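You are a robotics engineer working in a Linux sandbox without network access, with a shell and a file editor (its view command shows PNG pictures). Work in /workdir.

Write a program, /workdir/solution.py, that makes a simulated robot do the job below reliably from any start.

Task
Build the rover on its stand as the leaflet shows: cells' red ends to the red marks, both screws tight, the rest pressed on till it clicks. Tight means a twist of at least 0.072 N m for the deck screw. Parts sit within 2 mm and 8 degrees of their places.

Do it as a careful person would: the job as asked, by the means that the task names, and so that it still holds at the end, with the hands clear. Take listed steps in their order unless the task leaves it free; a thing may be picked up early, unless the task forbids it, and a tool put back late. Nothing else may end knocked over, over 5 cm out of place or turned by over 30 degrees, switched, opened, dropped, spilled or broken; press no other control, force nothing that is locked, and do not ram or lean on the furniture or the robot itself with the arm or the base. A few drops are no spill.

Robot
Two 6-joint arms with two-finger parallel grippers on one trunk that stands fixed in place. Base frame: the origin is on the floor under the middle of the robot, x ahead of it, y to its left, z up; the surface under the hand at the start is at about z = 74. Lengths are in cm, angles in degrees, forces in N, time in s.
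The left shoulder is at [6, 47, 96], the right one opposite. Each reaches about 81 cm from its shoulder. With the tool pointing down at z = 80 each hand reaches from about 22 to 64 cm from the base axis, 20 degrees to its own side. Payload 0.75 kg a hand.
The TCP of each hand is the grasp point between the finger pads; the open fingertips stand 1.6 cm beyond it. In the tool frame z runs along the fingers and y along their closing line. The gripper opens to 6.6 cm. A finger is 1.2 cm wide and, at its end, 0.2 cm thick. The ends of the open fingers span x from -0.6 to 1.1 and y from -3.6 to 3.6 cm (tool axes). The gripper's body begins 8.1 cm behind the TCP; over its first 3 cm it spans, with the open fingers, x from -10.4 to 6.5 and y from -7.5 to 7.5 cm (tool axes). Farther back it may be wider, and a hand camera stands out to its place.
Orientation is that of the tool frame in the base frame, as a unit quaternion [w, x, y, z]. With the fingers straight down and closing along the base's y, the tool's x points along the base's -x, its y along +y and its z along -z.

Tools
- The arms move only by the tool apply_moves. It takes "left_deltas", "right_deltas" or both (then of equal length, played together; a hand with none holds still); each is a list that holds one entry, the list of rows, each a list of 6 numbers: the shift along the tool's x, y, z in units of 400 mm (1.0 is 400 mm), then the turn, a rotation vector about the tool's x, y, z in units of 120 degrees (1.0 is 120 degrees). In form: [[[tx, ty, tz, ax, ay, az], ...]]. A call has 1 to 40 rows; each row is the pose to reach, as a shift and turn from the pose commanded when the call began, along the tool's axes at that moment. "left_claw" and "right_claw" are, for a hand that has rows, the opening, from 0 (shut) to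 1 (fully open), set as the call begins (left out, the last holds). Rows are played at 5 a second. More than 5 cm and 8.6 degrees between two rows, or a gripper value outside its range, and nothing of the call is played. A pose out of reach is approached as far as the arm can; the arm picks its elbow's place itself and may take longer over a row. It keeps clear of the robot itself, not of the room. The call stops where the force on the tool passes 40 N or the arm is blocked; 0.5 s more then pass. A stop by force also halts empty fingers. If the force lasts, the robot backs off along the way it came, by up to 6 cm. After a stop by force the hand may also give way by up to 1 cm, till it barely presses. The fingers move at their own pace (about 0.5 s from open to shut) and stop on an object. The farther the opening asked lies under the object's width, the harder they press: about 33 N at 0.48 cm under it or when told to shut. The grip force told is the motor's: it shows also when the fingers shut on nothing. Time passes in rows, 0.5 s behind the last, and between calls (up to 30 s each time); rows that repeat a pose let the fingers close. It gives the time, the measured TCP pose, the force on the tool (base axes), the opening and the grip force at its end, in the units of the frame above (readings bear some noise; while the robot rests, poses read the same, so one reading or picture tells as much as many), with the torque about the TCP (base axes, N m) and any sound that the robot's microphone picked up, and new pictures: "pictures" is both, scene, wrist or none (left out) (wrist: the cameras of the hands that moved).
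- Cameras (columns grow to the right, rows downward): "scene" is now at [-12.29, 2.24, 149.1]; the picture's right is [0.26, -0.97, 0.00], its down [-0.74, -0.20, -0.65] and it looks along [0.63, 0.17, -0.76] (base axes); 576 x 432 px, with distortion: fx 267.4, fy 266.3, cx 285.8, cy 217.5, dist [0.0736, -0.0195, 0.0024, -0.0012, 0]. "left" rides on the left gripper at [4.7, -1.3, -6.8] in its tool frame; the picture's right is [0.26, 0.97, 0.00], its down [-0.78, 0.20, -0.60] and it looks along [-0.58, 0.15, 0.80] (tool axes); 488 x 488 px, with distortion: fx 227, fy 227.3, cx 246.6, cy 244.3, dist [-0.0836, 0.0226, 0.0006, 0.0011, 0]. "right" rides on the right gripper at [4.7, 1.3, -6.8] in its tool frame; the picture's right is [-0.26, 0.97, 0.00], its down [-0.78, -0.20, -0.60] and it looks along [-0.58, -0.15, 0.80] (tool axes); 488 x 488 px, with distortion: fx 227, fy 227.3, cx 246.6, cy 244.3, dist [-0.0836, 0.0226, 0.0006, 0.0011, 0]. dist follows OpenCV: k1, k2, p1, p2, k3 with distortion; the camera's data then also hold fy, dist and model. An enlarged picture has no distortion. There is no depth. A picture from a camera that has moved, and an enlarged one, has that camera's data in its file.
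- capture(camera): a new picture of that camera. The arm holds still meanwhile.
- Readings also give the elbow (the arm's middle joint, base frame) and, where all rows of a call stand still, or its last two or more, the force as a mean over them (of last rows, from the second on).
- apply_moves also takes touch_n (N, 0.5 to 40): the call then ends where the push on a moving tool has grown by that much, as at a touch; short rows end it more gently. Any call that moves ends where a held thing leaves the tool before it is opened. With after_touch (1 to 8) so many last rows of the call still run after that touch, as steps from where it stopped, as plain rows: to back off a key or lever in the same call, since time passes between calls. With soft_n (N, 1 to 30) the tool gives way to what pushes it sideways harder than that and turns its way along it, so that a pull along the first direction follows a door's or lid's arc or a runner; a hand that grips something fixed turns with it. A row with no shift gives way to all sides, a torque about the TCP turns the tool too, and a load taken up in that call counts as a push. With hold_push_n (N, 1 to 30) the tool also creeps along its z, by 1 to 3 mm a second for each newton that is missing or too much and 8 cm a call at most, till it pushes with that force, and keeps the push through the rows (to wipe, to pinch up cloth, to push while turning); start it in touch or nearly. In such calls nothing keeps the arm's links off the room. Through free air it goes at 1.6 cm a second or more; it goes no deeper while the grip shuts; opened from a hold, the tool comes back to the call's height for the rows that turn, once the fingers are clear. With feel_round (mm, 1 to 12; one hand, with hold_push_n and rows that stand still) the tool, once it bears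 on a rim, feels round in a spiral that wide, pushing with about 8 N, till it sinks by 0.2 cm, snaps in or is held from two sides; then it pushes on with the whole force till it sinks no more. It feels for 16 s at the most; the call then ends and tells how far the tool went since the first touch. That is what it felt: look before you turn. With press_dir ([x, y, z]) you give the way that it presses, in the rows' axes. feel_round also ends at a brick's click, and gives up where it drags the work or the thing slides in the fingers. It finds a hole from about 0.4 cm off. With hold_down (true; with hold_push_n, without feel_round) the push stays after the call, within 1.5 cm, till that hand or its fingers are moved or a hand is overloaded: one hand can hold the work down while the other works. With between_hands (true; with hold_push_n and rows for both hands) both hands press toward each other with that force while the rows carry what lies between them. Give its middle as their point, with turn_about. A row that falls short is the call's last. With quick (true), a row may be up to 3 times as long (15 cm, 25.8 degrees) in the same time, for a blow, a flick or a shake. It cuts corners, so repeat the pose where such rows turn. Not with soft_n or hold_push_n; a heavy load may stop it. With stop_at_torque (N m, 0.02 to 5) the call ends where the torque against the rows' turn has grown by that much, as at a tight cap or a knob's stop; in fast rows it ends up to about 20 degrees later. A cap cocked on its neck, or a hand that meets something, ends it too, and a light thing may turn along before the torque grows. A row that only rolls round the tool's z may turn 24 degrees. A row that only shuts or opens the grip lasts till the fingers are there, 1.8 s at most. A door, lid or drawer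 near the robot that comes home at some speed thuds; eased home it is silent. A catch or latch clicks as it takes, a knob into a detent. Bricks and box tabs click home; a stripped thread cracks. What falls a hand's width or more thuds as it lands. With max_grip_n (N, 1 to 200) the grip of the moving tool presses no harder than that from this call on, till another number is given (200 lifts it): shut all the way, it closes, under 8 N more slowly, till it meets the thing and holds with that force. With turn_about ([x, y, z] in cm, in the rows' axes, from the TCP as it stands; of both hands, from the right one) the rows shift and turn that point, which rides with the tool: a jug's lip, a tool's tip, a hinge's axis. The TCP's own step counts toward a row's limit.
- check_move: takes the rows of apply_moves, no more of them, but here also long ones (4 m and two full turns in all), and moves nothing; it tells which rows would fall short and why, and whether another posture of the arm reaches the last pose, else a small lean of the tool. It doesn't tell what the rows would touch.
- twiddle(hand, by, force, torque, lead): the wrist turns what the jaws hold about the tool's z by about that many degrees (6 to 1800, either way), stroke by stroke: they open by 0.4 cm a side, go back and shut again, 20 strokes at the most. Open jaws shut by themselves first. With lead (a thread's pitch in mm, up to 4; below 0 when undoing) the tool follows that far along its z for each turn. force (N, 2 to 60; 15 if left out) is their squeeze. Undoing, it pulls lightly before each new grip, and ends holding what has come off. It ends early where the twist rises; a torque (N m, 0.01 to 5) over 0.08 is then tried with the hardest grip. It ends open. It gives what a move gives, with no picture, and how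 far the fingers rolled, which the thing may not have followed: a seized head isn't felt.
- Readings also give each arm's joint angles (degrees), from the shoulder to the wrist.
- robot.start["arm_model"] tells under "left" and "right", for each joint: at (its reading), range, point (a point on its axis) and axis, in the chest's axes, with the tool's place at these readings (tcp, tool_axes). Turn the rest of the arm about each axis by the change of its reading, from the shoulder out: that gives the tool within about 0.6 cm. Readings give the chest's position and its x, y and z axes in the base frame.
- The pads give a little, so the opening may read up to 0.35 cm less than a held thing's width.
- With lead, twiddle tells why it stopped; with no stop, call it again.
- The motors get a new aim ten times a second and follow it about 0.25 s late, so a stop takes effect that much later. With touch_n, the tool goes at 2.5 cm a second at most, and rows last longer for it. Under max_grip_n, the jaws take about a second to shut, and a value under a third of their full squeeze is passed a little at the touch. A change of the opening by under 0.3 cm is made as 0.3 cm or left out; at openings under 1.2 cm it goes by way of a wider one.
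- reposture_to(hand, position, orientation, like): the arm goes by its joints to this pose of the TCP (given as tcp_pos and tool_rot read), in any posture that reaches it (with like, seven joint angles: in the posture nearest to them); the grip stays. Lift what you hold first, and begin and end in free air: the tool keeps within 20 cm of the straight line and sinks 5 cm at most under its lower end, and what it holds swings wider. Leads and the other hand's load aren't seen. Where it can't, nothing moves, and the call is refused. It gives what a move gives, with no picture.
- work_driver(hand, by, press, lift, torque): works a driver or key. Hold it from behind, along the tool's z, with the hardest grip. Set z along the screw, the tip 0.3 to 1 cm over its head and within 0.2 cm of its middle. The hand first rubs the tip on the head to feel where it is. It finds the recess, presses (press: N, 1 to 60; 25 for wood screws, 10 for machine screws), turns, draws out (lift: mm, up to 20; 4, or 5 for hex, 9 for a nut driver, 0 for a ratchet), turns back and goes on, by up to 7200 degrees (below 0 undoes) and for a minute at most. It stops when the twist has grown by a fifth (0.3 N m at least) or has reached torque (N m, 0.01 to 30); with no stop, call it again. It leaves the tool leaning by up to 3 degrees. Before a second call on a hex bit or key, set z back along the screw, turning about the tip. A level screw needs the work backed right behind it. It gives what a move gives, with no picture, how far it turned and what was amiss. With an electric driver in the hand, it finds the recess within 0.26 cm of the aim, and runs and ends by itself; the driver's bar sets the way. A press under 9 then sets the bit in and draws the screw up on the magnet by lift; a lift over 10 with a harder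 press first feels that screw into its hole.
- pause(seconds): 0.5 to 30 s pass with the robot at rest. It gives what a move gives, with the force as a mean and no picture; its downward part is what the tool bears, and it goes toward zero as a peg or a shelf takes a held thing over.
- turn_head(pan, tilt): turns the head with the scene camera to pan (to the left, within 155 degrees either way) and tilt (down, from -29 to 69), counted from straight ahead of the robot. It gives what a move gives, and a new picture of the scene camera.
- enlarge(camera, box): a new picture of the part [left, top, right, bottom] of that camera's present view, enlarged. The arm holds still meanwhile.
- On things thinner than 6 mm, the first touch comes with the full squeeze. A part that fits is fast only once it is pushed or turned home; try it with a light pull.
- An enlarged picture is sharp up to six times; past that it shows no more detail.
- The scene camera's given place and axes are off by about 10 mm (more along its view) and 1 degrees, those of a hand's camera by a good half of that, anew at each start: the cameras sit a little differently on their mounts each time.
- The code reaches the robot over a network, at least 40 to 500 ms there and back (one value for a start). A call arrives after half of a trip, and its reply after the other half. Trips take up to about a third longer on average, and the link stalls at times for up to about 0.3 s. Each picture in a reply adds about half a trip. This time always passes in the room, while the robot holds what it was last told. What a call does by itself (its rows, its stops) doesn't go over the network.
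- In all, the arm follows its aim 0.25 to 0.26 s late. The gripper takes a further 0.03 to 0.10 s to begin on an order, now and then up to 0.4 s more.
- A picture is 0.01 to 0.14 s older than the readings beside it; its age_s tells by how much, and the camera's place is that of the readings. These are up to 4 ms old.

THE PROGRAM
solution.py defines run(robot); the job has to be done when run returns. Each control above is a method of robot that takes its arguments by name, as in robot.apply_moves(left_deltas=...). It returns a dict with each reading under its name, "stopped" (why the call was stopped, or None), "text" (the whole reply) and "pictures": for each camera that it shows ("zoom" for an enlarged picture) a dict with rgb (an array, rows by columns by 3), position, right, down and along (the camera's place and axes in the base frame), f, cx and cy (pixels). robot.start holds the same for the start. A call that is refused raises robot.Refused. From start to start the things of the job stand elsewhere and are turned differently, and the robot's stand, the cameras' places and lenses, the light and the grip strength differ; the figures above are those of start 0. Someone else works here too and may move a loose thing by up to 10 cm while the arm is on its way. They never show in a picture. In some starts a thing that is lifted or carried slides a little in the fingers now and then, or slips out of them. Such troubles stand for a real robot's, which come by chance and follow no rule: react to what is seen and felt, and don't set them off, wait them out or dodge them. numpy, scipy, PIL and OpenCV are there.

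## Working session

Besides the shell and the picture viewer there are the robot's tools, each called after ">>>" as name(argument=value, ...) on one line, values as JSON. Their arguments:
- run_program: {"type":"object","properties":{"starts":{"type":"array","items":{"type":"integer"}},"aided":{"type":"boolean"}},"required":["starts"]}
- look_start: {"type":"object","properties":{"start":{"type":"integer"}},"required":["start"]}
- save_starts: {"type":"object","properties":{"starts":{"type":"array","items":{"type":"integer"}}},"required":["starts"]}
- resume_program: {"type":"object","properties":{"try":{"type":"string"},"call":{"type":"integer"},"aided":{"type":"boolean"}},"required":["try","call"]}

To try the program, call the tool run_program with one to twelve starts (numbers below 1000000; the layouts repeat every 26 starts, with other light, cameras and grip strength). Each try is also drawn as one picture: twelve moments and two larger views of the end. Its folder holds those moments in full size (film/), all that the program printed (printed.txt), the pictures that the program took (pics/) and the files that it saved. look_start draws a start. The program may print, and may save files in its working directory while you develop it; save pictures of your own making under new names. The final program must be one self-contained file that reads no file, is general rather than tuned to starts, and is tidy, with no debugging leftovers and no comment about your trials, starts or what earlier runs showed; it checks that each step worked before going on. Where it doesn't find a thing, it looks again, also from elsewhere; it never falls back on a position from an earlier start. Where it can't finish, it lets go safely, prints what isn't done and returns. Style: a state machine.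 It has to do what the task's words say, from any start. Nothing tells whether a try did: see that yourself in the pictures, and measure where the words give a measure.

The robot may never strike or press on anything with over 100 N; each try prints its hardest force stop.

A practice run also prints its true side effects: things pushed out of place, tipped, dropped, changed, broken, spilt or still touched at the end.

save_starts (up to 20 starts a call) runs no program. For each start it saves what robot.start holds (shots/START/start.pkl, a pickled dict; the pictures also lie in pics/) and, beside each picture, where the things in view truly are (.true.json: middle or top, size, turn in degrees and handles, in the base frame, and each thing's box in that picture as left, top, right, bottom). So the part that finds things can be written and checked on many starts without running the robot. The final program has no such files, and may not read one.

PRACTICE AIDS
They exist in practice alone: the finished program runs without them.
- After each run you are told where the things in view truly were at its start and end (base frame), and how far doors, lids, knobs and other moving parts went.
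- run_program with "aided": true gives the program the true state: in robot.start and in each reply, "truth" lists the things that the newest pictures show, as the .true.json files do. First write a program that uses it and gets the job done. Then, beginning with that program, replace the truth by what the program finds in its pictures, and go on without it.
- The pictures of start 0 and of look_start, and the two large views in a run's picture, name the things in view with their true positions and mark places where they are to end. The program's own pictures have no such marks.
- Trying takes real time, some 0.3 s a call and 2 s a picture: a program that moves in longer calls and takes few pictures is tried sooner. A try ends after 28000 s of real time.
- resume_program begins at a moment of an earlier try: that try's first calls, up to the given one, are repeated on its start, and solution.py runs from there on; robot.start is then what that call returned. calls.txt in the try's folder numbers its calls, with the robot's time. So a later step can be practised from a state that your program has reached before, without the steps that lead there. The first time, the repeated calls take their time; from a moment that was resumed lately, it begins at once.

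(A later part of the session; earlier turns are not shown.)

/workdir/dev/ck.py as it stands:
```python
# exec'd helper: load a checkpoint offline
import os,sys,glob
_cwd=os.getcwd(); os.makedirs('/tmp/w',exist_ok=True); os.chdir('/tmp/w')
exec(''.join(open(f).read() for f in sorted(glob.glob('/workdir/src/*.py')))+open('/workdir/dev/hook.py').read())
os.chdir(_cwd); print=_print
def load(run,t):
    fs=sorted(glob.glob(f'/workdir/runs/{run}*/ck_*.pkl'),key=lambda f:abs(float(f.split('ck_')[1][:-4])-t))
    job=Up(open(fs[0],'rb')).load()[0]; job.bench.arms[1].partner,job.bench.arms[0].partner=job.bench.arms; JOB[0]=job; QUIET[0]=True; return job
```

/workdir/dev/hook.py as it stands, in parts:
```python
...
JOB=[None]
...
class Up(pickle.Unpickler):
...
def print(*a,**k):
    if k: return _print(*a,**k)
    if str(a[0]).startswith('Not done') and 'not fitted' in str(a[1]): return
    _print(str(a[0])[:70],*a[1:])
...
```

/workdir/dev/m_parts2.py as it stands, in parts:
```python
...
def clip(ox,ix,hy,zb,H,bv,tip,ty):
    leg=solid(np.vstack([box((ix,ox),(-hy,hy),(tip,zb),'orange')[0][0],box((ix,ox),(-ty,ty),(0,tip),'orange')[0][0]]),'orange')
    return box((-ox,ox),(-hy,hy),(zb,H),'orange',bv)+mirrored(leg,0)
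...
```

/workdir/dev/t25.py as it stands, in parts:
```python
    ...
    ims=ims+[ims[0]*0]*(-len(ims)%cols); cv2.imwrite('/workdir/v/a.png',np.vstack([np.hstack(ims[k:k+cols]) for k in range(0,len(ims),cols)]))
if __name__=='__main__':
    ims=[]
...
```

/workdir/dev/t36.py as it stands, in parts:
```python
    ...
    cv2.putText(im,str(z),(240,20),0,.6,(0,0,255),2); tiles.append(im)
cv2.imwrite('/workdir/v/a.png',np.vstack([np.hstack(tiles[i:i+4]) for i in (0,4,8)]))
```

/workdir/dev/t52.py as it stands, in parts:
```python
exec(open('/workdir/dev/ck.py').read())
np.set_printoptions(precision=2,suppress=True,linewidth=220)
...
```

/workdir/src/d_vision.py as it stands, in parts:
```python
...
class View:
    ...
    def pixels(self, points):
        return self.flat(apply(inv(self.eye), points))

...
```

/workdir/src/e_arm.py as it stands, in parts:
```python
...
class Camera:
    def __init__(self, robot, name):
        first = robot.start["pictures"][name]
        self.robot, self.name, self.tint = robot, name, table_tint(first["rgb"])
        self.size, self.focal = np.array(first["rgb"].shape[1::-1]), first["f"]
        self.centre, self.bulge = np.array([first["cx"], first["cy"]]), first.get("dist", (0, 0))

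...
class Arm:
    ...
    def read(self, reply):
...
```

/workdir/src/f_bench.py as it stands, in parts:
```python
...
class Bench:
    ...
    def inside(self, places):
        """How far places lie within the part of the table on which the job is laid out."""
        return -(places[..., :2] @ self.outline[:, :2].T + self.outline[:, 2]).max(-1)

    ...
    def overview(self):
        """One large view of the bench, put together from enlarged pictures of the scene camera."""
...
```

```bash
cd /workdir; ls runs/057_start20/pics | sed -n 7,14p; cat runs/057_start20/pics/00[78]_zoom.json | head -c 600; cat > dev/t53.py <<'E'
exec(open('/workdir/dev/ck.py').read())
import json
class Fake:
    "replays the enlarged pictures of a run"
    def __init__(s,d): s.fs=sorted(glob.glob(d+'/pics/*_zoom.png'))[:13]
    def enlarge(s,camera,box):
        f=s.fs.pop(0); j=json.load(open(f[:-3]+'json')); j['rgb']=cv2.imread(f)[...,::-1].copy(); return {'pictures':{'zoom':j}}
def overview_of(k):
    ds=[d for d in sorted(glob.glob(f'/workdir/runs/*_start{k}')) if len(glob.glob(d+'/pics/*_zoom.png'))>60 and os.path.exists(d+'/o/0001.pkl') and min([float(f.split('ck_')[1][:-4]) for f in glob.glob(d+'/ck_*')]+[999])<250]
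    for d in ds[::-1]:
        try:
            job=load(d.split('/')[-1]+'/../'+d.split('/')[-1],0) if 0 else Up(open(min(glob.glob(d+'/ck_*'),key=lambda f:float(f.split('ck_')[1][:-4])),'rb')).load()[0]
            b=job.bench; b.arms[1].partner,b.arms[0].partner=b.arms; JOB[0]=job; QUIET[0]=True
            b.scene.robot=Fake(d); return job,b.overview(),d
        except Exception as e: print(d,repr(e))
if __name__=='__main__':
    ims=[]
    for k in map(int,sys.argv[1:]):
        job,v,d=overview_of(k); b=job.bench
        g=np.dstack(np.meshgrid(np.arange(75,-75,-.3),np.arange(100,10,-.3))[::-1]); g=np.dstack([g,np.full(g.shape[:2],74.)])
        im=cv2.remap(v.image,np.float32(v.pixels(g)),None,cv2.INTER_LINEAR); im=(np.clip(im/1.15,0,1)*255).astype(np.uint8)[...,::-1].copy()
        im[abs(b.inside(g))<.2]=(255,0,255); cv2.putText(im,str(k),(5,25),0,.9,(0,0,255),2); ims.append(im)
    ims+=[ims[0]*0]*(-len(ims)%3); cv2.imwrite('/workdir/v/a.png',np.vstack([np.hstack(ims[k:k+3]) for k in range(0,len(ims),3)]))
E
python3 dev/t53.py 20 19 18 17 16 15 14 13 11 10 9 8
```

```text
006_scene.json
006_scene.png
007_zoom.json
007_zoom.png
008_zoom.json
008_zoom.png
009_zoom.json
009_zoom.png
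{"position": [-12.25, -0.01, 148.77], "right": [-0.0011, -1.0, 0.0], "down": [-0.7874, 0.0009, -0.6164], "along": [0.6164, -0.0007, -0.7874], "f": 332.8, "cx": 288.0, "cy": 251.3, "age_s": 0.027}{"position": [-12.25, -0.01, 148.77], "right": [-0.0011, -1.0, 0.0], "down": [-0.7874, 0.0009, -0.6164], "along": [0.6164, -0.0007, -0.7874], "f": 1156.8, "cx": 1025.2, "cy": 661.9, "age_s": 0.038}
```

View /workdir/v/a.png

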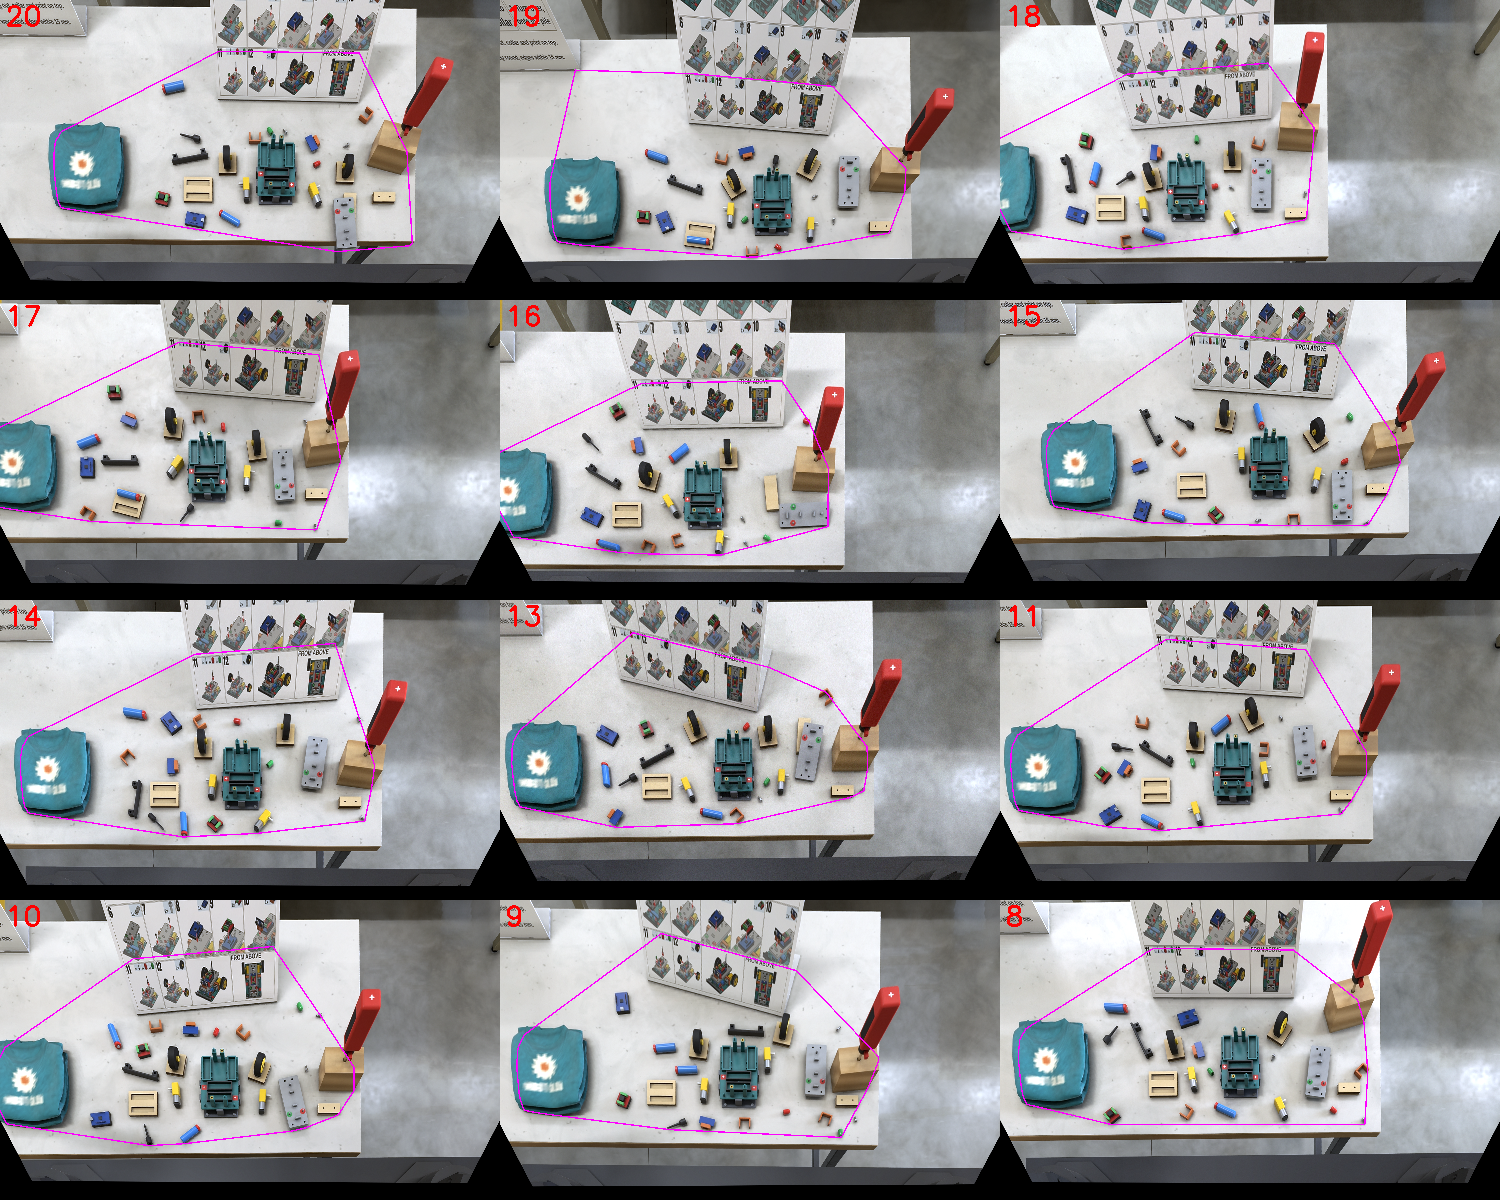

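```bash
cd /workdir; awk '/^take_driver/,/^pick/' runs/057_start18/notes.txt | grep -v "^CK\|^   #" | cut -c1-130 | head -64; grep -n -A4 "^pick t1400" runs/057_start17/notes.txt | cut -c1-100; n=$(grep -n "stopped in row 21" runs/057_start18/notes.txt | head -1); echo $n | cut -c1-60
```

```text
take_driver t1239 w753 controller
choose t1275 w772 controller
drive t1275 w772 controller
  watch 1 [-0.02 -0.02 -0.04  0.    0.05  0.03] [-0.82  0.29  0.49]
  watch 2 [ 0.01 -0.    0.01 -0.02 -0.04 -0.  ] [-0.59 -0.64  0.5 ]
  hold 17 [ 0.24 -0.5   4.32] 40
 R 4: m [ -1   2 -32] 0.3 F [-1 -4  4] g 4.16 33.2  #230
 R 8: m [ -1   0 -45] 0.3 F [0 2 8] g 4.16 33.0  #230
 R 12: m [ -2   2 -65] 0.3 F [-2 -7 14] g 4.16 33.0  #230
 R 12: m [  0   1 -93] 0.6 F [ 0 -3 12] g 4.16 33.2  #230
   > 627 apply_moves heard: click
 R 12: m [ -6   8 -96] 1.2 F [ 0  0 13] g 4.16 33.0 click #230
 R 12: m [ -6   9 -96] 1.2 F [-1  1 14] g 4.16 33.5 click #230
  draw 0.07 [-0.02  0.18  0.66] [  3.   11.6 -11.6]
  drawn 2.260819087537686 [0.09 0.02 0.7 ] [  3.    6.  -12.5]
choose t1358 w840 controller
drive t1358 w840 controller
   > 637 apply_moves stopped in row 21 (right hand): the force on the tool passed its limit at 40 N (the readings are from after t
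  !! Trouble('the right arm was stopped: stopped in row 21 (right hand): the force on the tool passed its limit at 40 N (the readi
recover t1363 w845 controller
  draw 0.07 [0.01 0.54 1.19] [ 2.   5.2 -2.9]
  drawn 2.2 [0.05 0.09 1.04] [  6.2  14.1 -10.5]
choose t1372 w849 controller
drive t1372 w849 controller
  watch 1 [-0.09  0.05 -0.2   0.22  0.37 -0.02] [-0.83 -0.22  0.51]
  watch 2 [-0.05 -0.01  0.03  0.01  0.04  0.13] [ 0.18 -0.84  0.51]
  hold 22 [-3.97 -3.64  0.32] 40
 R 4: m [ -8  -9 -41] 0.2 F [-3 -5  5] g 4.16 33.5  #244
 R 8: m [-10  -8 -55] 0.3 F [2 7 7] g 4.16 32.9  #244
 R 12: m [ -7 -13 -76] 0.1 F [ 1  7 14] g 4.16 33.5  #244
 R 12: m [ -4 -15 -98] 0.2 F [ 1  6 14] g 4.16 32.5  #244
   > 678 apply_moves heard: click
 R 12: m [  -7  -14 -100] 0.4 F [-2  0 16] g 4.16 32.6 click #244
 R 12: m [ -8 -12 -99] 0.5 F [-1  1 15] g 4.16 32.5 click #244
  draw 0.07 [0.04 0.19 0.95] [ 3.8 10.9 -9.8]
  drawn 2.29188467961703 [ 0.14 -0.02  1.43] [ 1.5  2.6 -9.9]
choose t1476 w927 controller
return_driver t1476 w927 controller
   > 688 apply_moves stopped in row 6 (right hand): the force on the tool passed its limit at 40 N (the readings are from after th
  !! Trouble('the right arm was stopped: stopped in row 6 (right hand): the force on the tool passed its limit at 40 N (the readin
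recover t1478 w929 controller
  draw 0.07 [-0.08  0.29  0.69] [  7.5  14.7 -11.8]
  drawn 2.2 [-0.04 -0.02  0.57] [  7.7  14.8 -13.1]
choose t1487 w933 controller
return_driver t1487 w933 controller
   > 696 apply_moves stopped in row 6 (right hand): the force on the tool passed its limit at 40 N (the readings are from after th
  !! Trouble('the right arm was stopped: stopped in row 6 (right hand): the force on the tool passed its limit at 40 N (the readin
recover t1490 w935 controller
choose t1491 w936 controller
return_driver t1491 w936 controller
   > 701 apply_moves stopped in row 6 (right hand): the force on the tool passed its limit at 40 N (the readings are from after th
  !! Trouble('the right arm was stopped: stopped in row 6 (right hand): the force on the tool passed its limit at 40 N (the readin
recover t1494 w938 controller
choose t1498 w939 controller
return_driver t1498 w939 controller
   > 707 apply_moves stopped in row 6 (right hand): the force on the tool passed its limit at 40 N (the readings are from after th
  !! Trouble('the right arm was stopped: stopped in row 6 (right hand): the force on the tool passed its limit at 40 N (the readin
recover t1500 w941 controller
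choose t1504 w943 controller
return_driver t1504 w943 controller
   > 713 apply_moves stopped in row 5 (right hand): the force on the tool passed its limit at 40 N (the readings are from after th
  !! Trouble('the right arm was stopped: stopped in row 5 (right hand): the force on the tool passed its limit at 40 N (the readin
recover t1507 w945 controller
choose t1511 w947 controller
459:pick t1400 w911 screw left cost 11.4 direct True screw tilt 20>70 w0.9 at [35. 19. 77.]
460-   #302 screw 0.62 sh1.00 [  0.05   0.21  -0.14   7.05 -11.09  -0.12] n1 r0.8 0.1s
461-   #303 screw 0.57 sh1.00 [ -0.21   0.14  -0.14  10.02 -13.55   0.65] n1 r0.8 0.2s
462-  !! Trouble("the grip on the screw is 0.0 cm wide, which doesn't fit")
463-recover t1420 w917 screw
411: > 637 apply_moves stopped in row 21 (right hand): the f
```

```bash
cd /workdir; wc -l src/*.py; cat dev/mk.sh; cat dev/ed.py; ls runs | tail -8
```

```text
   178 src/a_core.py
   157 src/b_geom.py
   212 src/c_shapes.py
   422 src/d_vision.py
   308 src/e_arm.py
   416 src/f_bench.py
   515 src/g_plan.py
   751 src/h_job.py
  2959 total
#!/bin/bash
# mk.sh [dev files...] -> solution.py
cd /workdir; cat src/*.py $(for f in "$@"; do echo dev/$f.py; done) > solution.py; python3 -c "import ast;ast.parse(open('solution.py').read())" && wc -l solution.py
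def sub(path, old, new, count=1):
    path='/workdir/'+path; s=open(path).read(); assert old in s, (path, old); open(path,'w').write(s.replace(old,new,count))
def cut(path, a, b, new):
    path='/workdir/'+path; s=open(path).read(); i=s.index(a); j=s.index(b,i) if b else len(s); open(path,'w').write(s[:i]+new+s[j:])
053_start14
054_start14
055_start14
056_start14
057_start17
057_start18
057_start19
057_start20
```

```bash
cd /workdir; cat src/h_job.py
```

```text
# ---------------------------------------------------------------- the job

MEDIUM, CREEP = (1.2, 4.0), (0.3, 2.0)
PUSHES, MOST_FORCE = (8, 13, 16, 20, 24, 27), 35  # N
DRIVING_PUSHES = (4, 8, 12, 12, 12, 12, 15, 15, 15)
STIRS = (0.07, 0.13, 0.19)  # cm
PATIENCE = 10  # failures in a row


class Search:
    """Where, across its way, a fit may really be; every try that catches makes its surroundings less likely."""

    PLACES = np.array(list(itertools.product(np.linspace(-0.4, 0.4, 41), repeat=2)))

    def __init__(self, way, scale=1.0):
        self.across, self.scale = normals(way), scale
        self.chances = (1 + (self.PLACES ** 2).sum(1) / 0.16 ** 2) ** -2

    def best(self):
        return self.scale * self.PLACES[ndimage.gaussian_filter(self.chances.reshape(41, 41), 3).argmax()] @ self.across

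    def missed(self, offset):
        self.chances *= 1 - 0.6 * np.exp(-((self.PLACES - self.across @ offset / self.scale) ** 2).sum(1) / 0.16 ** 2)


class Job:
    """A state machine: each state is a method that does one step, checks it, and gives the next state."""

    def __init__(self, robot):
        self.robot, self.bench, self.todo = robot, Bench(robot), list(SEATS)
        self.arm, self.plan, self.failures, self.shunned = self.bench.arms[0], None, 0, []
        self.last_seen, self.sought, self.undone, self.grip_width = {}, [], [], 0
        self.slack_screws, self.mirages, self.placed = [], [], None
        self.watches, self.rounds, self.retries = 0, 0, 0

    def run(self, state=None):
        state = state or self.survey
        while state:
            try:
                state = state()
            except (Trouble, self.robot.Refused, ValueError, IndexError) as trouble:
                print(f"{state.__name__}: {trouble}")
                self.failures += 1
                state = self.recover if self.failures < PATIENCE + 3 else self.abandon if self.failures < PATIENCE + 5 else None
        self.undone += ["a screw is not tight"] * len(self.slack_screws)
        for line in self.undone + [f"the {seat.kind} is not fitted" for seat in self.todo]:
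            print("Not done:", line)

    def use(self, arm):
        """Makes an arm the one at work; the other is parked."""
        self.bench.park(arm.partner)
        self.arm = arm
        return arm

    def face(self, point, distances):
        """Brings the nearer hand's camera to bear on a point. Gives the arm, or None if neither can do that."""
        bench = self.bench
        for arm in sorted(bench.arms, key=lambda arm: norm(SHOULDER[arm.hand] - point) + 15 * arm.parked):
            if len(bench.viewpoints(arm, point, distances)):
                bench.go_and_face(self.use(arm), point, distances)
                return arm
        return None

    def lose(self, part):
        self.last_seen[part.kind] = part.centre
        self.bench.loose = [other for other in self.bench.loose if other is not part]

    def survey(self):
        bench = self.bench
        for arm in bench.arms:
            bench.park(arm)
        self.robot.turn_head(pan=0, tilt=52)
        view = bench.overview()
        bench.find_station(view)
        bench.survey(view)
        return self.calibrate

    def calibrate(self):
        """Each arm learns its errors from views of its fingers and of the chassis, then checks the parts on its side."""
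        bench = self.bench
        for arm in bench.arms:
            self.use(arm)
            for opening in (FULL_OPENING, 3.5, 2.0):
                arm.set_opening(opening)
                bench.see_fingers(arm)
            arm.set_opening(FULL_OPENING)
            middle = bench.rover[:3, 3]
            bench.go_and_face(arm, middle, (14, 18))
            postures, visited = bench.viewpoints(arm, middle, (9, 13)), []
            for _ in range(10):
                if bench.see_rover(arm):
                    visited.append(arm.joints)
                if len(visited) == 6:
                    break
                apart = np.linalg.norm(postures[:, None] - np.array(visited + [arm.joints]), axis=2).min(1)
                best = (np.minimum(apart, 80) - 0.2 * np.linalg.norm(postures - arm.joints, axis=1)).argmax()
                bench.go(arm, postures[best])
                postures = np.delete(postures, best, 0)
            if len(visited) < 3:
                raise Trouble(f"the {arm.hand} hand's camera does not show the chassis")
            self.inspect([part for part in bench.loose if (part.centre[1] > 0) == (arm.hand == "left")], arm)
        bench.fixtures[:3], bench.calibrated = bench.body(), True
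        return self.choose

    def inspect(self, parts, arm=None):
        """Takes a close look at parts, and strikes off those that aren't there."""
        bench, distances = self.bench, (10, 14, 18)
        while parts := [part for part in parts if not part.inspected and part in bench.loose]:
            part = min(parts, key=lambda part: norm(part.centre - self.arm.tips()[:3, 3]))
            if arm and len(bench.viewpoints(arm, part.centre, distances)):
                bench.go_and_face(arm, part.centre, distances)
            elif arm or not self.face(part.centre, distances):
                self.lose(part)
                continue
            for other in parts:
                x, y, z = apply(inv(self.arm.eye()), other.centre)
                if other is part or (np.hypot(x, y) < 0.7 * z and z < 24):
                    bench.see_part(self.arm, other, 2.5)
            if not part.inspected:
                self.lose(part)

    def later_obstacles(self, part):
        """What will be on the bench when a part's turn comes."""
        bench, kinds = self.bench, [seat.kind for seat in self.todo]
        earlier = self.todo[:kinds.index(part.kind) + kinds.count(part.kind) - 1]
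        gone = [other for other in bench.loose if other.kind in kinds[:kinds.index(part.kind)]]
        return bench.things(gone) + [Thing(seat.kind, bench.rover @ seat.pose) for seat in earlier]

    def choose(self):
        """Decides what comes next: to find a missing part, to shift one that will be hard to get at, or to fit one."""
        self.rounds += 1
        hopeless = self.failures >= PATIENCE or self.rounds > 4 * PATIENCE
        if self.arm.load is self.bench.driver:
            return self.drive if self.slack_screws and self.retries >= 0 and not hopeless else self.return_driver
        if hopeless or not self.todo:
            return self.finish
        if self.placed:
            return self.check
        bench, seat = self.bench, self.todo[0]
        if self.slack_screws and seat.kind != "screw" and self.failures < PATIENCE - 2:
            return self.take_driver
        self.inspect(bench.loose)
        for kind in (other.kind for other in self.todo):
            if bench.missing(kind) > 0 and (kind == seat.kind or kind not in self.sought):
                self.sought.append(kind)
                return self.hunt
        for part in bench.loose:
            if not part.vetted and part.shifts < 2 and part.kind in (other.kind for other in self.todo):
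                cost = pick_cost(bench, part, self.later_obstacles(part))
                if cost > AWKWARD:
                    self.plan = shift_plan(bench, part)
                    if self.plan.cost + 2 < cost:
                        return self.pick
                part.vetted = True
        parts = [part for part in bench.loose if part.kind == seat.kind]
        parts = [part for part in parts if part.perched] or parts
        try:
            self.plan = best_plan(bench, parts, seat, self.shunned)
        except Trouble:
            self.mirages += [parts[0].centre] * (self.failures % 3 > 0)
            self.lose(parts[0])
            raise
        return self.pick

    def hunt(self):
        """Looks for a missing part: where it was last, then from the head, then all over the table with the hands."""
        bench, kind = self.bench, self.sought[-1]

        def confirmed(candidates):
            for part in candidates:
                if any(norm(part.centre - place) < 1.5 for place in self.mirages):
                    continue
                bench.loose.append(part)
                self.inspect([part])
                if part in bench.loose:
                    return True
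            return False

        def scan(place):
            arm = self.face(place, (14, 18))
            if not arm:
                return False
            view = arm.camera.look(arm.eye(), place[None], 11)
            return (confirmed(bench.candidates(view, kind, 2, RESTS[kind], 0.55, arm.fingers()))
                    or confirmed(bench.perched_candidates(view, kind, arm.fingers())))

        def from_the_head():
            for arm in bench.arms:
                bench.park(arm)
            return confirmed(bench.candidates(bench.overview(), kind, 3, RESTS[kind], 0.5))

        last = self.last_seen.get(kind, apply(bench.rover, 10 * EY)) * [1, 1, 0] + (TABLE_TOP + 2) * EZ
        grid = np.array(list(itertools.product(range(26, 72, 14), range(-63, 64, 14), [TABLE_TOP + 1])), float)
        grid = sorted(grid[bench.inside(grid) > -8], key=lambda place: norm(place - last))
        if scan(last) or from_the_head() or any(map(scan, grid)):
            self.sought = [other for other in self.sought if other != kind]
        elif kind == self.todo[0].kind:
            self.mirages = []
            raise Trouble(f"the {kind} is nowhere to be seen")
        return self.choose

    def touch_table(self, tips):
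        """Lowers the fingertips from near a pose onto the table, and learns their height from that."""
        arm = self.arm
        down = shift(0, 0, -over_table(tips, arm.opening)) @ tips
        arm.slide(shift(0, 0, -0.15) @ down, CREEP, free=False)
        arm.push(down, 0 * EZ, -3 * EZ, np.zeros(3), 2)
        note('  touch', over_table(arm.tips(), arm.opening).round(2))
        arm.touches(lambda state: arm.tips(None, state), np.zeros(3), -EZ, over_table(arm.tips(), arm.opening))

    def pick(self):
        bench, plan, arm, part = self.bench, self.plan, self.use(self.plan.arm), self.plan.part
        tips = part.pose @ plan.pick
        self.shunned.append(plan.grasp)
        bench.go(arm, arm.solve(backed(tips, way_in(tips))), plan.opening)
        part.inspected = False
        for share in (0.35, 0):
            if not bench.see_part(arm, part, 0.8) and not part.inspected:
                raise Trouble(f"the {part.kind} is not where it was")
            tips = part.pose @ plan.pick
            arm.slide(backed(tips, share * way_in(tips)), MEDIUM if share else SLOW)
        if norm((tips - arm.tips())[:3, 3]) > 0.9:
            raise Trouble(f"the hand can't get at the {part.kind}")
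        arm.settle(tips, (0.1, 1))
        for _ in range(3 if (part.kind == "screw" or not plan.width) and over_table(tips, arm.opening) < 0.4 else 0):
            self.touch_table(tips)
            bench.see_part(arm, part, 0.5)
            tips = part.pose @ plan.pick
            note('  off', (tips - arm.tips())[:3, 3])
            if abs((tips - arm.tips())[:2, 3] @ unit(tips[:2, 0])) < 0.15:
                break
            arm.slide(shift(0, 0, 0.4) @ arm.tips())
            arm.settle(shift(0, 0, 0.15) @ tips)
        part.inspected = False
        arm.grip()
        if not (-0.4 < arm.opening - plan.width < 0.15 if plan.width else arm.opening > 0.15):
            raise Trouble(f"the grip on the {part.kind} is {arm.opening} cm wide, which doesn't fit")
        self.shunned.pop()
        arm.carry(part, shift(*(inv(arm.tips()) @ tips)[:3, 3] * [1, 0, 1]) @ inv(plan.grasp))
        self.grip_width, self.retries = arm.opening, 1
        bench.loose.remove(part)
        arm.slide(shift(0, 0, 2.5) @ arm.tips(), (0.8, 3))
        return self.carry if plan.width else self.set_down

    def sees_load(self):
        """Finds how the part sits in the fingers, where it may have slid. False if that doesn't show."""
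        return any(self.bench.see_load(self.arm, doubts) for doubts in (GRIP_DOUBTS, SLID_DOUBTS))

    def see_load(self):
        if not self.sees_load():
            raise Trouble(f"the {self.arm.load.kind} can't be made out in the fingers")

    def carry(self):
        """Brings the part over its goal; if the way it is held doesn't allow for that goal, another is planned."""
        bench, arm, seat = self.bench, self.arm, self.todo[0]

        def lead_in():
            return bench.rover[:3, :3] @ seat.way * (seat.stroke + 1.5) if self.plan.direct else -2.5 * EZ

        self.sees_load()
        self.watches = 0
        for _ in range(3):
            tips = self.plan.goal @ inv(arm.held())
            if hand_costs(arm, tips, arm.opening + RELEASE_SLACK, bench.things(), lead_in(), HELD_GIVE, RELEASE_SLACK) == np.inf:
                self.shunned.append(self.plan.grasp)
                self.plan = best_plan(bench, [arm.load], seat, self.shunned)
            if not self.plan.direct:
                return self.set_down
            before = arm.held()
            bench.go(arm, arm.solve(backed(self.plan.goal @ inv(before), lead_in())))
            if not self.sees_load():
                return self.watch
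            if path_lengths(np.array([before, arm.held()]), 0.3, 4)[0] < 1:
                return self.insert
        raise Trouble(f"the {seat.kind} does not stay put in the fingers")

    def release(self, slack):
        """Opens the fingers a little and draws the hand back."""
        arm = self.arm
        arm.relax()
        if arm.shut and arm.opening > 0.2:
            arm.set_opening(arm.opening + slack + 0.1)
        arm.carry(None)
        tips = arm.tips()
        arm.slide(backed(tips, way_in(tips)), MEDIUM)

    def set_down(self):
        """Puts the part down on the table."""
        bench, arm, part, plan = self.bench, self.arm, self.arm.load, self.plan
        bench.go(arm, arm.solve(shift(0, 0, 2.5) @ plan.goal @ inv(arm.held())))
        if plan.width:
            self.sees_load()
        arm.slide(shift(0, 0, -0.05) @ plan.goal @ inv(arm.held()), free=False)
        part.pose = laid(part.kind, arm.tips() @ arm.held())
        part.perched, part.vetted, part.shifts = False, bool(plan.width), part.shifts + (not plan.width)
        bench.loose.append(part)
        self.release(PICK_SLACK)
        bench.see_part(arm, part, 1.5)
        return self.choose

    def look_at_rover(self, arm, points):
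        """Finds the rover anew, which may have slid on its stand, in a close view of some points. Gives the view."""
        bench, view = self.bench, arm.camera.look(arm.eye(), points, 2.5)
        arm.shaken(bench.rover[:3, 3])
        if not bench.see_rover(arm, view) and not bench.see_rover(arm):
            raise Trouble("the rover can't be made out")
        view.eye = arm.eye()
        return view

    def land(self, arm, tips, way):
        """Sets shut fingertips on the rover, from a little way off."""
        self.look_at_rover(arm, apply(self.bench.rover, self.bench.built.hull))
< truncated lines 315-450 >
...m)
            best = (costs + 2 * alike + np.linalg.norm(postures - helper.joints, axis=1) / 300).argmin()
            costs += np.exp(-np.linalg.norm(sights - sights[best], axis=1) / 0.2)
            bench.go(helper, postures[best])
            view = helper.camera.look(helper.eye(), points, 3)
            helper.shaken(bench.rover[:3, 3])
            if bench.see_rover(helper) and bench.see_rover(helper, view):
                view.eye = helper.eye()
                before = arm.tips() @ arm.held()
                seen_from += [unit(sights[best, :2])] if bench.watch_load(arm, view) else []
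                note('  watch', len(seen_from), (step_to(before, arm.tips() @ arm.held(), apply(inv(before), middle)).reshape(2, 3) @ bench.rover[:3, :3]).ravel(), sights[best] @ bench.rover[:3, :3])
            if len(seen_from) == 2:
                break
        return len(seen_from)

    def watch(self):
        """Finds with the other hand's camera where the part really is: its own sees poorly how far off it is."""
        bench, arm, seat, goal = self.bench, self.arm, self.todo[0], self.plan.goal
        self.watches += 1
        arm.slide(backed(goal @ inv(arm.held()), bench.rover[:3, :3] @ seat.way * (seat.stroke + 0.6)))
        self.look_at_rover(arm, apply(goal, arm.load.shape.hull))
        seen = self.sees_load()
        arm.carry(arm.load, arm.held(), WATCH_DOUBTS if seen else np.maximum(WATCH_DOUBTS, SLID_DOUBTS))
        if not self.watch_load(apply(arm.tips() @ arm.held(), arm.load.shape.hull)) and not seen:
            raise Trouble(f"the {seat.kind} can't be made out in the fingers")
        self.ease_off()
        return self.insert

    def shows_in_place(self, part):
        """Whether the camera of the hand at work shows a part at the next seat."""
        bench, goal = self.bench, self.bench.rover @ self.todo[0].pose
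        view = self.look_at_rover(self.arm, apply(goal, part.shape.hull))
        fit = locate(view, part.shape, [goal], 0.7, (0.15, 0.15, 0.15, 3, 3, 3),
                     bench.hiding(self.arm) + drawn(bench.things([part])))
        note('  check', fit and (round(fit.score, 2), log6(inv(goal) @ fit.pose)))
        if not fit or fit.score < 0.45:
            return False
        moved_by = np.linalg.norm(apply(fit.pose, part.shape.hull) - apply(goal, part.shape.hull), axis=1)
        return moved_by.mean() < 0.3 or path_lengths(np.array([goal, fit.pose]), 0.45, max(8, 14 / part.shape.radius))[0] < 1

    def check(self):
        """Looks whether the part that was put in is in its place; if that doesn't show, looks again from elsewhere."""
        part = self.placed
        if norm(self.arm.tips()[:3, 3] - part.centre) > 11 or not self.shows_in_place(part):
            self.ease_off()
            if not self.face(part.centre, (9, 12)) or not self.shows_in_place(part):
                self.placed, part.inspected = None, False
                raise Trouble(f"the {part.kind} is not in its place")
        return self.poke if self.todo[0].clicks else self.advance

    def press_home(self, seat):
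        """Presses on a part that is in its seat with shut fingertips. True if it clicks."""
        bench, way = self.bench, self.bench.rover[:3, :3] @ seat.way
        for spot in seat.pokes:
            self.ease_off()
            spot = apply(bench.rover @ seat.pose, np.array(spot))
            arm, tips = poking_pose(bench, seat, spot)
            if arm:
                bench.go(self.use(arm), arm.solve(backed(tips, 2 * way)), seat.span)
                if seat.tips_rover:
                    self.steady(tips, spot, seat.burden)
                arm.heard = ""
                self.land(arm, backed(tips, 0.15 * way) if seat.span else tips, way)
                if seat.span:
                    arm.settle(backed(tips, 0.15 * way), (0.045, 0.5))
                    arm.set_opening(0)
                self.poking = tips
                self.press(seat, tips, apply(inv(tips), spot))
                arm.relax()
                arm.set_opening(seat.span)
                arm.slide(backed(tips, 2.5 * way), MEDIUM)
                if "snap" in arm.heard:
                    return True
        return False

    def poke(self):
        """Presses the part home; if it won't click, it is taken out and put in anew."""
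        seat = self.todo[0]
        if not self.press_home(seat):
            if self.failures < PATIENCE // 2:
                self.shunned.append(self.plan.grasp)
                self.placed.inspected, self.placed = False, None
                raise Trouble(f"the {seat.kind} has not clicked")
            self.undone.append(f"the {seat.kind} has not clicked")
        return self.advance

    def mend(self):
        """Presses the nearest part home again, as something has popped out of its catch."""
        fitted = [seat for seat in SEATS if seat.clicks and seat not in self.todo]
        seat = min(fitted, key=lambda seat: norm((seat.pose - self.todo[0].pose)[:3, 3]), default=None)
        if seat and not self.press_home(seat):
            self.undone.append(f"the {seat.kind} may have come loose")
        return self.check

    def advance(self):
        seat = self.todo.pop(0)
        self.bench.loose.remove(self.placed)
        self.bench.add_to_rover(Thing(seat.kind, self.bench.rover @ seat.pose))
        self.slack_screws += self.bench.fitted[-1:] if seat.kind == "screw" else []
        self.failures, self.rounds, self.shunned, self.placed = 0, 0, [], None
        self.ease_off()
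        return self.choose

    def take_driver(self):
        """Takes the driver out of its holder."""
        bench, driver = self.bench, self.bench.driver
        arm = self.face(driver.centre, (16, 20))
        if not arm or not bench.see_part(arm, driver, 2.5):
            raise Trouble("the driver is not where it was")
        bench.see_part(arm, bench.holder, 1.0)
        arm, grasp = driver_grasp(bench, [screw.pose[:3, 3] for screw in self.slack_screws])
        tips = driver.pose @ grasp
        bench.go(self.use(arm), arm.solve(backed(tips, 2 * way_in(tips))), FULL_OPENING)
        for share in (1, 0):
            if not bench.see_part(arm, driver, 1.0):
                raise Trouble("the driver is not where it was")
            bench.see_part(arm, bench.holder, 1.0)
            tips = driver.pose @ grasp
            arm.slide(backed(tips, share * way_in(tips)), MEDIUM)
        arm.settle(tips, (0.1, 1))
        arm.set_opening(0)
        if abs(arm.opening - DRIVER_WIDTH) > 0.4:
            raise Trouble(f"the grip on the driver is {arm.opening} cm wide, which doesn't fit")
        arm.carry(driver, inv(grasp))
        arm.weight, self.grip_width, self.retries = DRIVER_WEIGHT, arm.opening, 2
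        bench.fixtures.remove(driver)
        arm.slide(shift(0, 0, DRIVER_LIFT) @ arm.tips(), (0.8, 3))
        return self.choose

    def see_driver(self):
        """Finds how the driver sits in the fingers."""
        self.see_load()
        self.arm.carry(self.arm.load, self.arm.held(), GRIP_DOUBTS)
        self.bench.see_bit(self.arm)

    def draw_bit(self, rise):
        """Draws the bit up out of a screw's head; while it is wedged there, wriggles it under a light pull."""
        arm, start = self.arm, self.arm.tips()
        arm.relax()
        for radius in 2 * STIRS:
            arm.stir(shift(0, 0, 0.2) @ start, arm.held()[:3, 3], radius * normals(EZ), 8 * radius * EZ, 5 * EZ)
            note('  draw', radius, (arm.tips() - start)[:3, 3], arm.force)
            if (arm.tips() - start)[2, 3] > 0.3:
                break
        arm.slide(shift(0, 0, rise) @ start, free=False)
        note('  drawn', rise, (arm.tips() - start)[:3, 3], arm.force)

    def drive(self):
        """Sets the bit in a screw's head and presses, which starts the driver, till its clutch clicks."""
        bench, arm, screw = self.bench, self.arm, self.slack_screws[0]
        head = apply(screw.pose, 0.41 * EZ)
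        self.see_driver()
        goal, cost = driving_pose(bench, arm, inv(arm.held()), head, arm.joints)
        if cost == np.inf:
            self.retries = 0
            raise Trouble("the driver, as it is held, can't be brought to the screw")

        def tips(height):
            return shift(*aside + height * EZ) @ goal @ inv(arm.held())

        def height():
            return (arm.tips() @ arm.held())[2, 3] - head[2]

        aside = bench.random.normal(0, 0.04 * self.failures, 3) * [1, 1, 0]
        bench.go(arm, arm.solve(tips(1.3)))
        arm.shaken(bench.rover[:3, 3])
        bench.see_rover(arm)
        self.see_driver()
        arm.settle(tips(1.0), (0.15, 0.7))
        self.watch_load(np.array([head, head + 3 * EZ]))
        self.steady(tips(-0.9), head, -13 * EZ)
        arm.settle(tips(0.35), (0.05, 0.5))
        arm.heard = ""
        try:
            arm.slide(tips(-0.6 if screw.driven else -0.2), CREEP, free=False)
            for before, force in zip((0,) + DRIVING_PUSHES, DRIVING_PUSHES):
                clicked = "click" in arm.heard
                arm.push(tips(np.clip(height(), -1.0, 0)), -before * EZ, -force * EZ, arm.held()[:3, 3])
                report(self, force, goal)
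                if clicked:
                    break
        finally:
            screw.driven |= height() < -0.5
            if "click" in arm.heard and height() < -0.1:
                screw.pose = shift(0, 0, -SCREW_RISE) @ screw.pose
                self.slack_screws.remove(screw)
                self.failures, self.retries = 0, 2
        self.draw_bit(1.3 - height())
        self.ease_off()
        if screw in self.slack_screws:
            raise Trouble("the driver has not tightened the screw")
        return self.choose

    def return_driver(self):
        """Stands the driver back in its holder."""
        bench, arm, driver, holder = self.bench, self.arm, self.bench.driver, self.bench.holder
        depth = holder.shape.high[2] - IN_HOLDER[2, 3]

        def look():
            self.see_driver()
            bench.see_part(arm, holder, 1.0)
            goal[:3, 3] = (holder.pose @ IN_HOLDER)[:3, 3]

        goal = driver.pose.copy()
        self.see_driver()
        bench.go(arm, arm.solve(shift(0, 0, depth + 1.5) @ goal @ inv(arm.held())))
        look()
        if next(self.lower(goal, -EZ, depth, look, Search(-EZ, 2.5), 10), None) is None:
            raise Trouble("the driver does not go into its holder")
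        arm.weight = 0.0
        self.release(FULL_OPENING)
        bench.fixtures.append(driver)
        if not bench.see_part(arm, driver, 1.0):
            self.undone.append("the driver does not seem to stand in its holder")
        return self.choose

    def recover(self):
        """Gets the arms into a known state, clear of things."""
        bench, arm = self.bench, self.arm
        for some in bench.arms:
            if some is arm or not some.in_step:
                with contextlib.suppress(self.robot.Refused):
                    some.renew_aim()
        if arm.load and arm.opening < max(self.grip_width - 0.6, 0.12):
            arm.load.pose = arm.tips() @ arm.held()
            self.lose(arm.load)
            arm.carry(None)
        if arm.load is bench.driver and norm((arm.tips() @ arm.held() - bench.rover)[:3, 3]) < 9:
            self.draw_bit(2.2)
        elif arm.load and bench.room(arm, arm.joints) < 0.5:
            arm.slide(shift(0, 0, 2) @ arm.tips())
        elif not arm.load and bench.fitted and bench.room(arm, arm.joints) < 1.5:
            self.release(PICK_SLACK)
        self.ease_off()
        if bench.askew is not None and self.failures < PATIENCE:
            return self.reseat
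        self.retries -= 1
        if arm.load and arm.load is not bench.driver:
            if self.plan.width and self.retries >= 0 and self.failures < PATIENCE:
                return self.carry
            self.shunned.append(inv(arm.held()))
            self.plan = Shift(bench, arm.load, arm)
            if self.plan.cost < np.inf:
                return self.set_down
            raise Trouble(f"there is no place to put the {arm.load.kind} down")
        return self.choose if bench.calibrated or self.failures >= PATIENCE else self.survey

    def reseat(self):
        """Drags the rover off the fence of its stand, on which it has come to ride."""
        bench, tipped, self.bench.askew = self.bench, self.bench.askew, None
        self.retries += 1
        homes = holding_spots(bench)
        downhill, spots = unit(tipped[:3, 2] * [1, 1, 0]), apply(tipped @ inv(bench.rover), homes)
        ways = (homes - spots) * [1, 1, 0] + 0.35 * downhill
        if self.arm.load:
            bench.go(self.arm, self.arm.solve(shift(0, 0, 4) @ self.arm.tips()))
        else:
            bench.park(self.arm)
        things = bench.things() + obstacles(self.arm, self.arm.joints) * bool(self.arm.load)
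        _, arm, tips, best = pressing_pose([arm for arm in bench.arms if not arm.load], homes,
                                           0.3 * (spots.mean(0) - spots) @ downhill - 3 * np.linalg.norm(ways, axis=1), -EZ, things)
        if not arm:
            raise Trouble("there is no way to set the rover straight")
        tips = shift(*spots[best] - homes[best]) @ tips
        bench.go(arm, arm.solve(backed(tips, -2 * EZ)), 0)
        arm.settle(backed(tips, -0.8 * EZ), (0.1, 1))
        arm.slide(tips, CREEP, free=False)
        arm.push(tips, 0 * EZ, -7 * EZ, np.zeros(3))
        goal, way = shift(*ways[best]) @ arm.tips(), unit(ways[best])
        for pull in (3, 6, 9, 12):
            arm.slide(goal, CREEP, free=False, yields=arm.yielding(arm.joints, pull * way - 7 * EZ))
            note('  drag', (arm.tips() - tips)[:3, 3], ways[best], downhill, apply(inv(bench.rover), tips[:3, 3]), log6(inv(bench.rover) @ tipped))
            if (goal - arm.tips())[:3, 3] @ way < 0.1:
                break
        arm.relax()
        arm.slide(shift(0, 0, 2) @ arm.tips(), MEDIUM)
        self.look_at_rover(arm, apply(bench.rover, bench.built.hull))
        return self.recover

    def finish(self):
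        """Makes sure that the rover sits straight on its stand, and takes the hands away."""
        bench = self.bench
        if self.failures < PATIENCE and self.face(bench.rover[:3, 3], (16, 20)):
            self.look_at_rover(self.arm, apply(bench.rover, bench.built.hull))
        for arm in bench.arms:
            bench.park(arm)

    def abandon(self):
        """The last resort: lowers the load onto whatever lies below it, and lets go."""
        arm = self.arm
        if arm.load:
            arm.renew_aim()
            below = np.array([shift(0, 0, -drop) @ arm.tips() for drop in np.arange(0, 50, 0.2)])
            joints = arm.solve(below)
            free = (joint_margin(joints) > 0) & (self.bench.room(arm, np.nan_to_num(joints)) > 0)
            arm.slide(below[free.argmin()], MEDIUM, free=False)
            self.release(FULL_OPENING)
        return self.finish


def run(robot):
    Job(robot).run()
```

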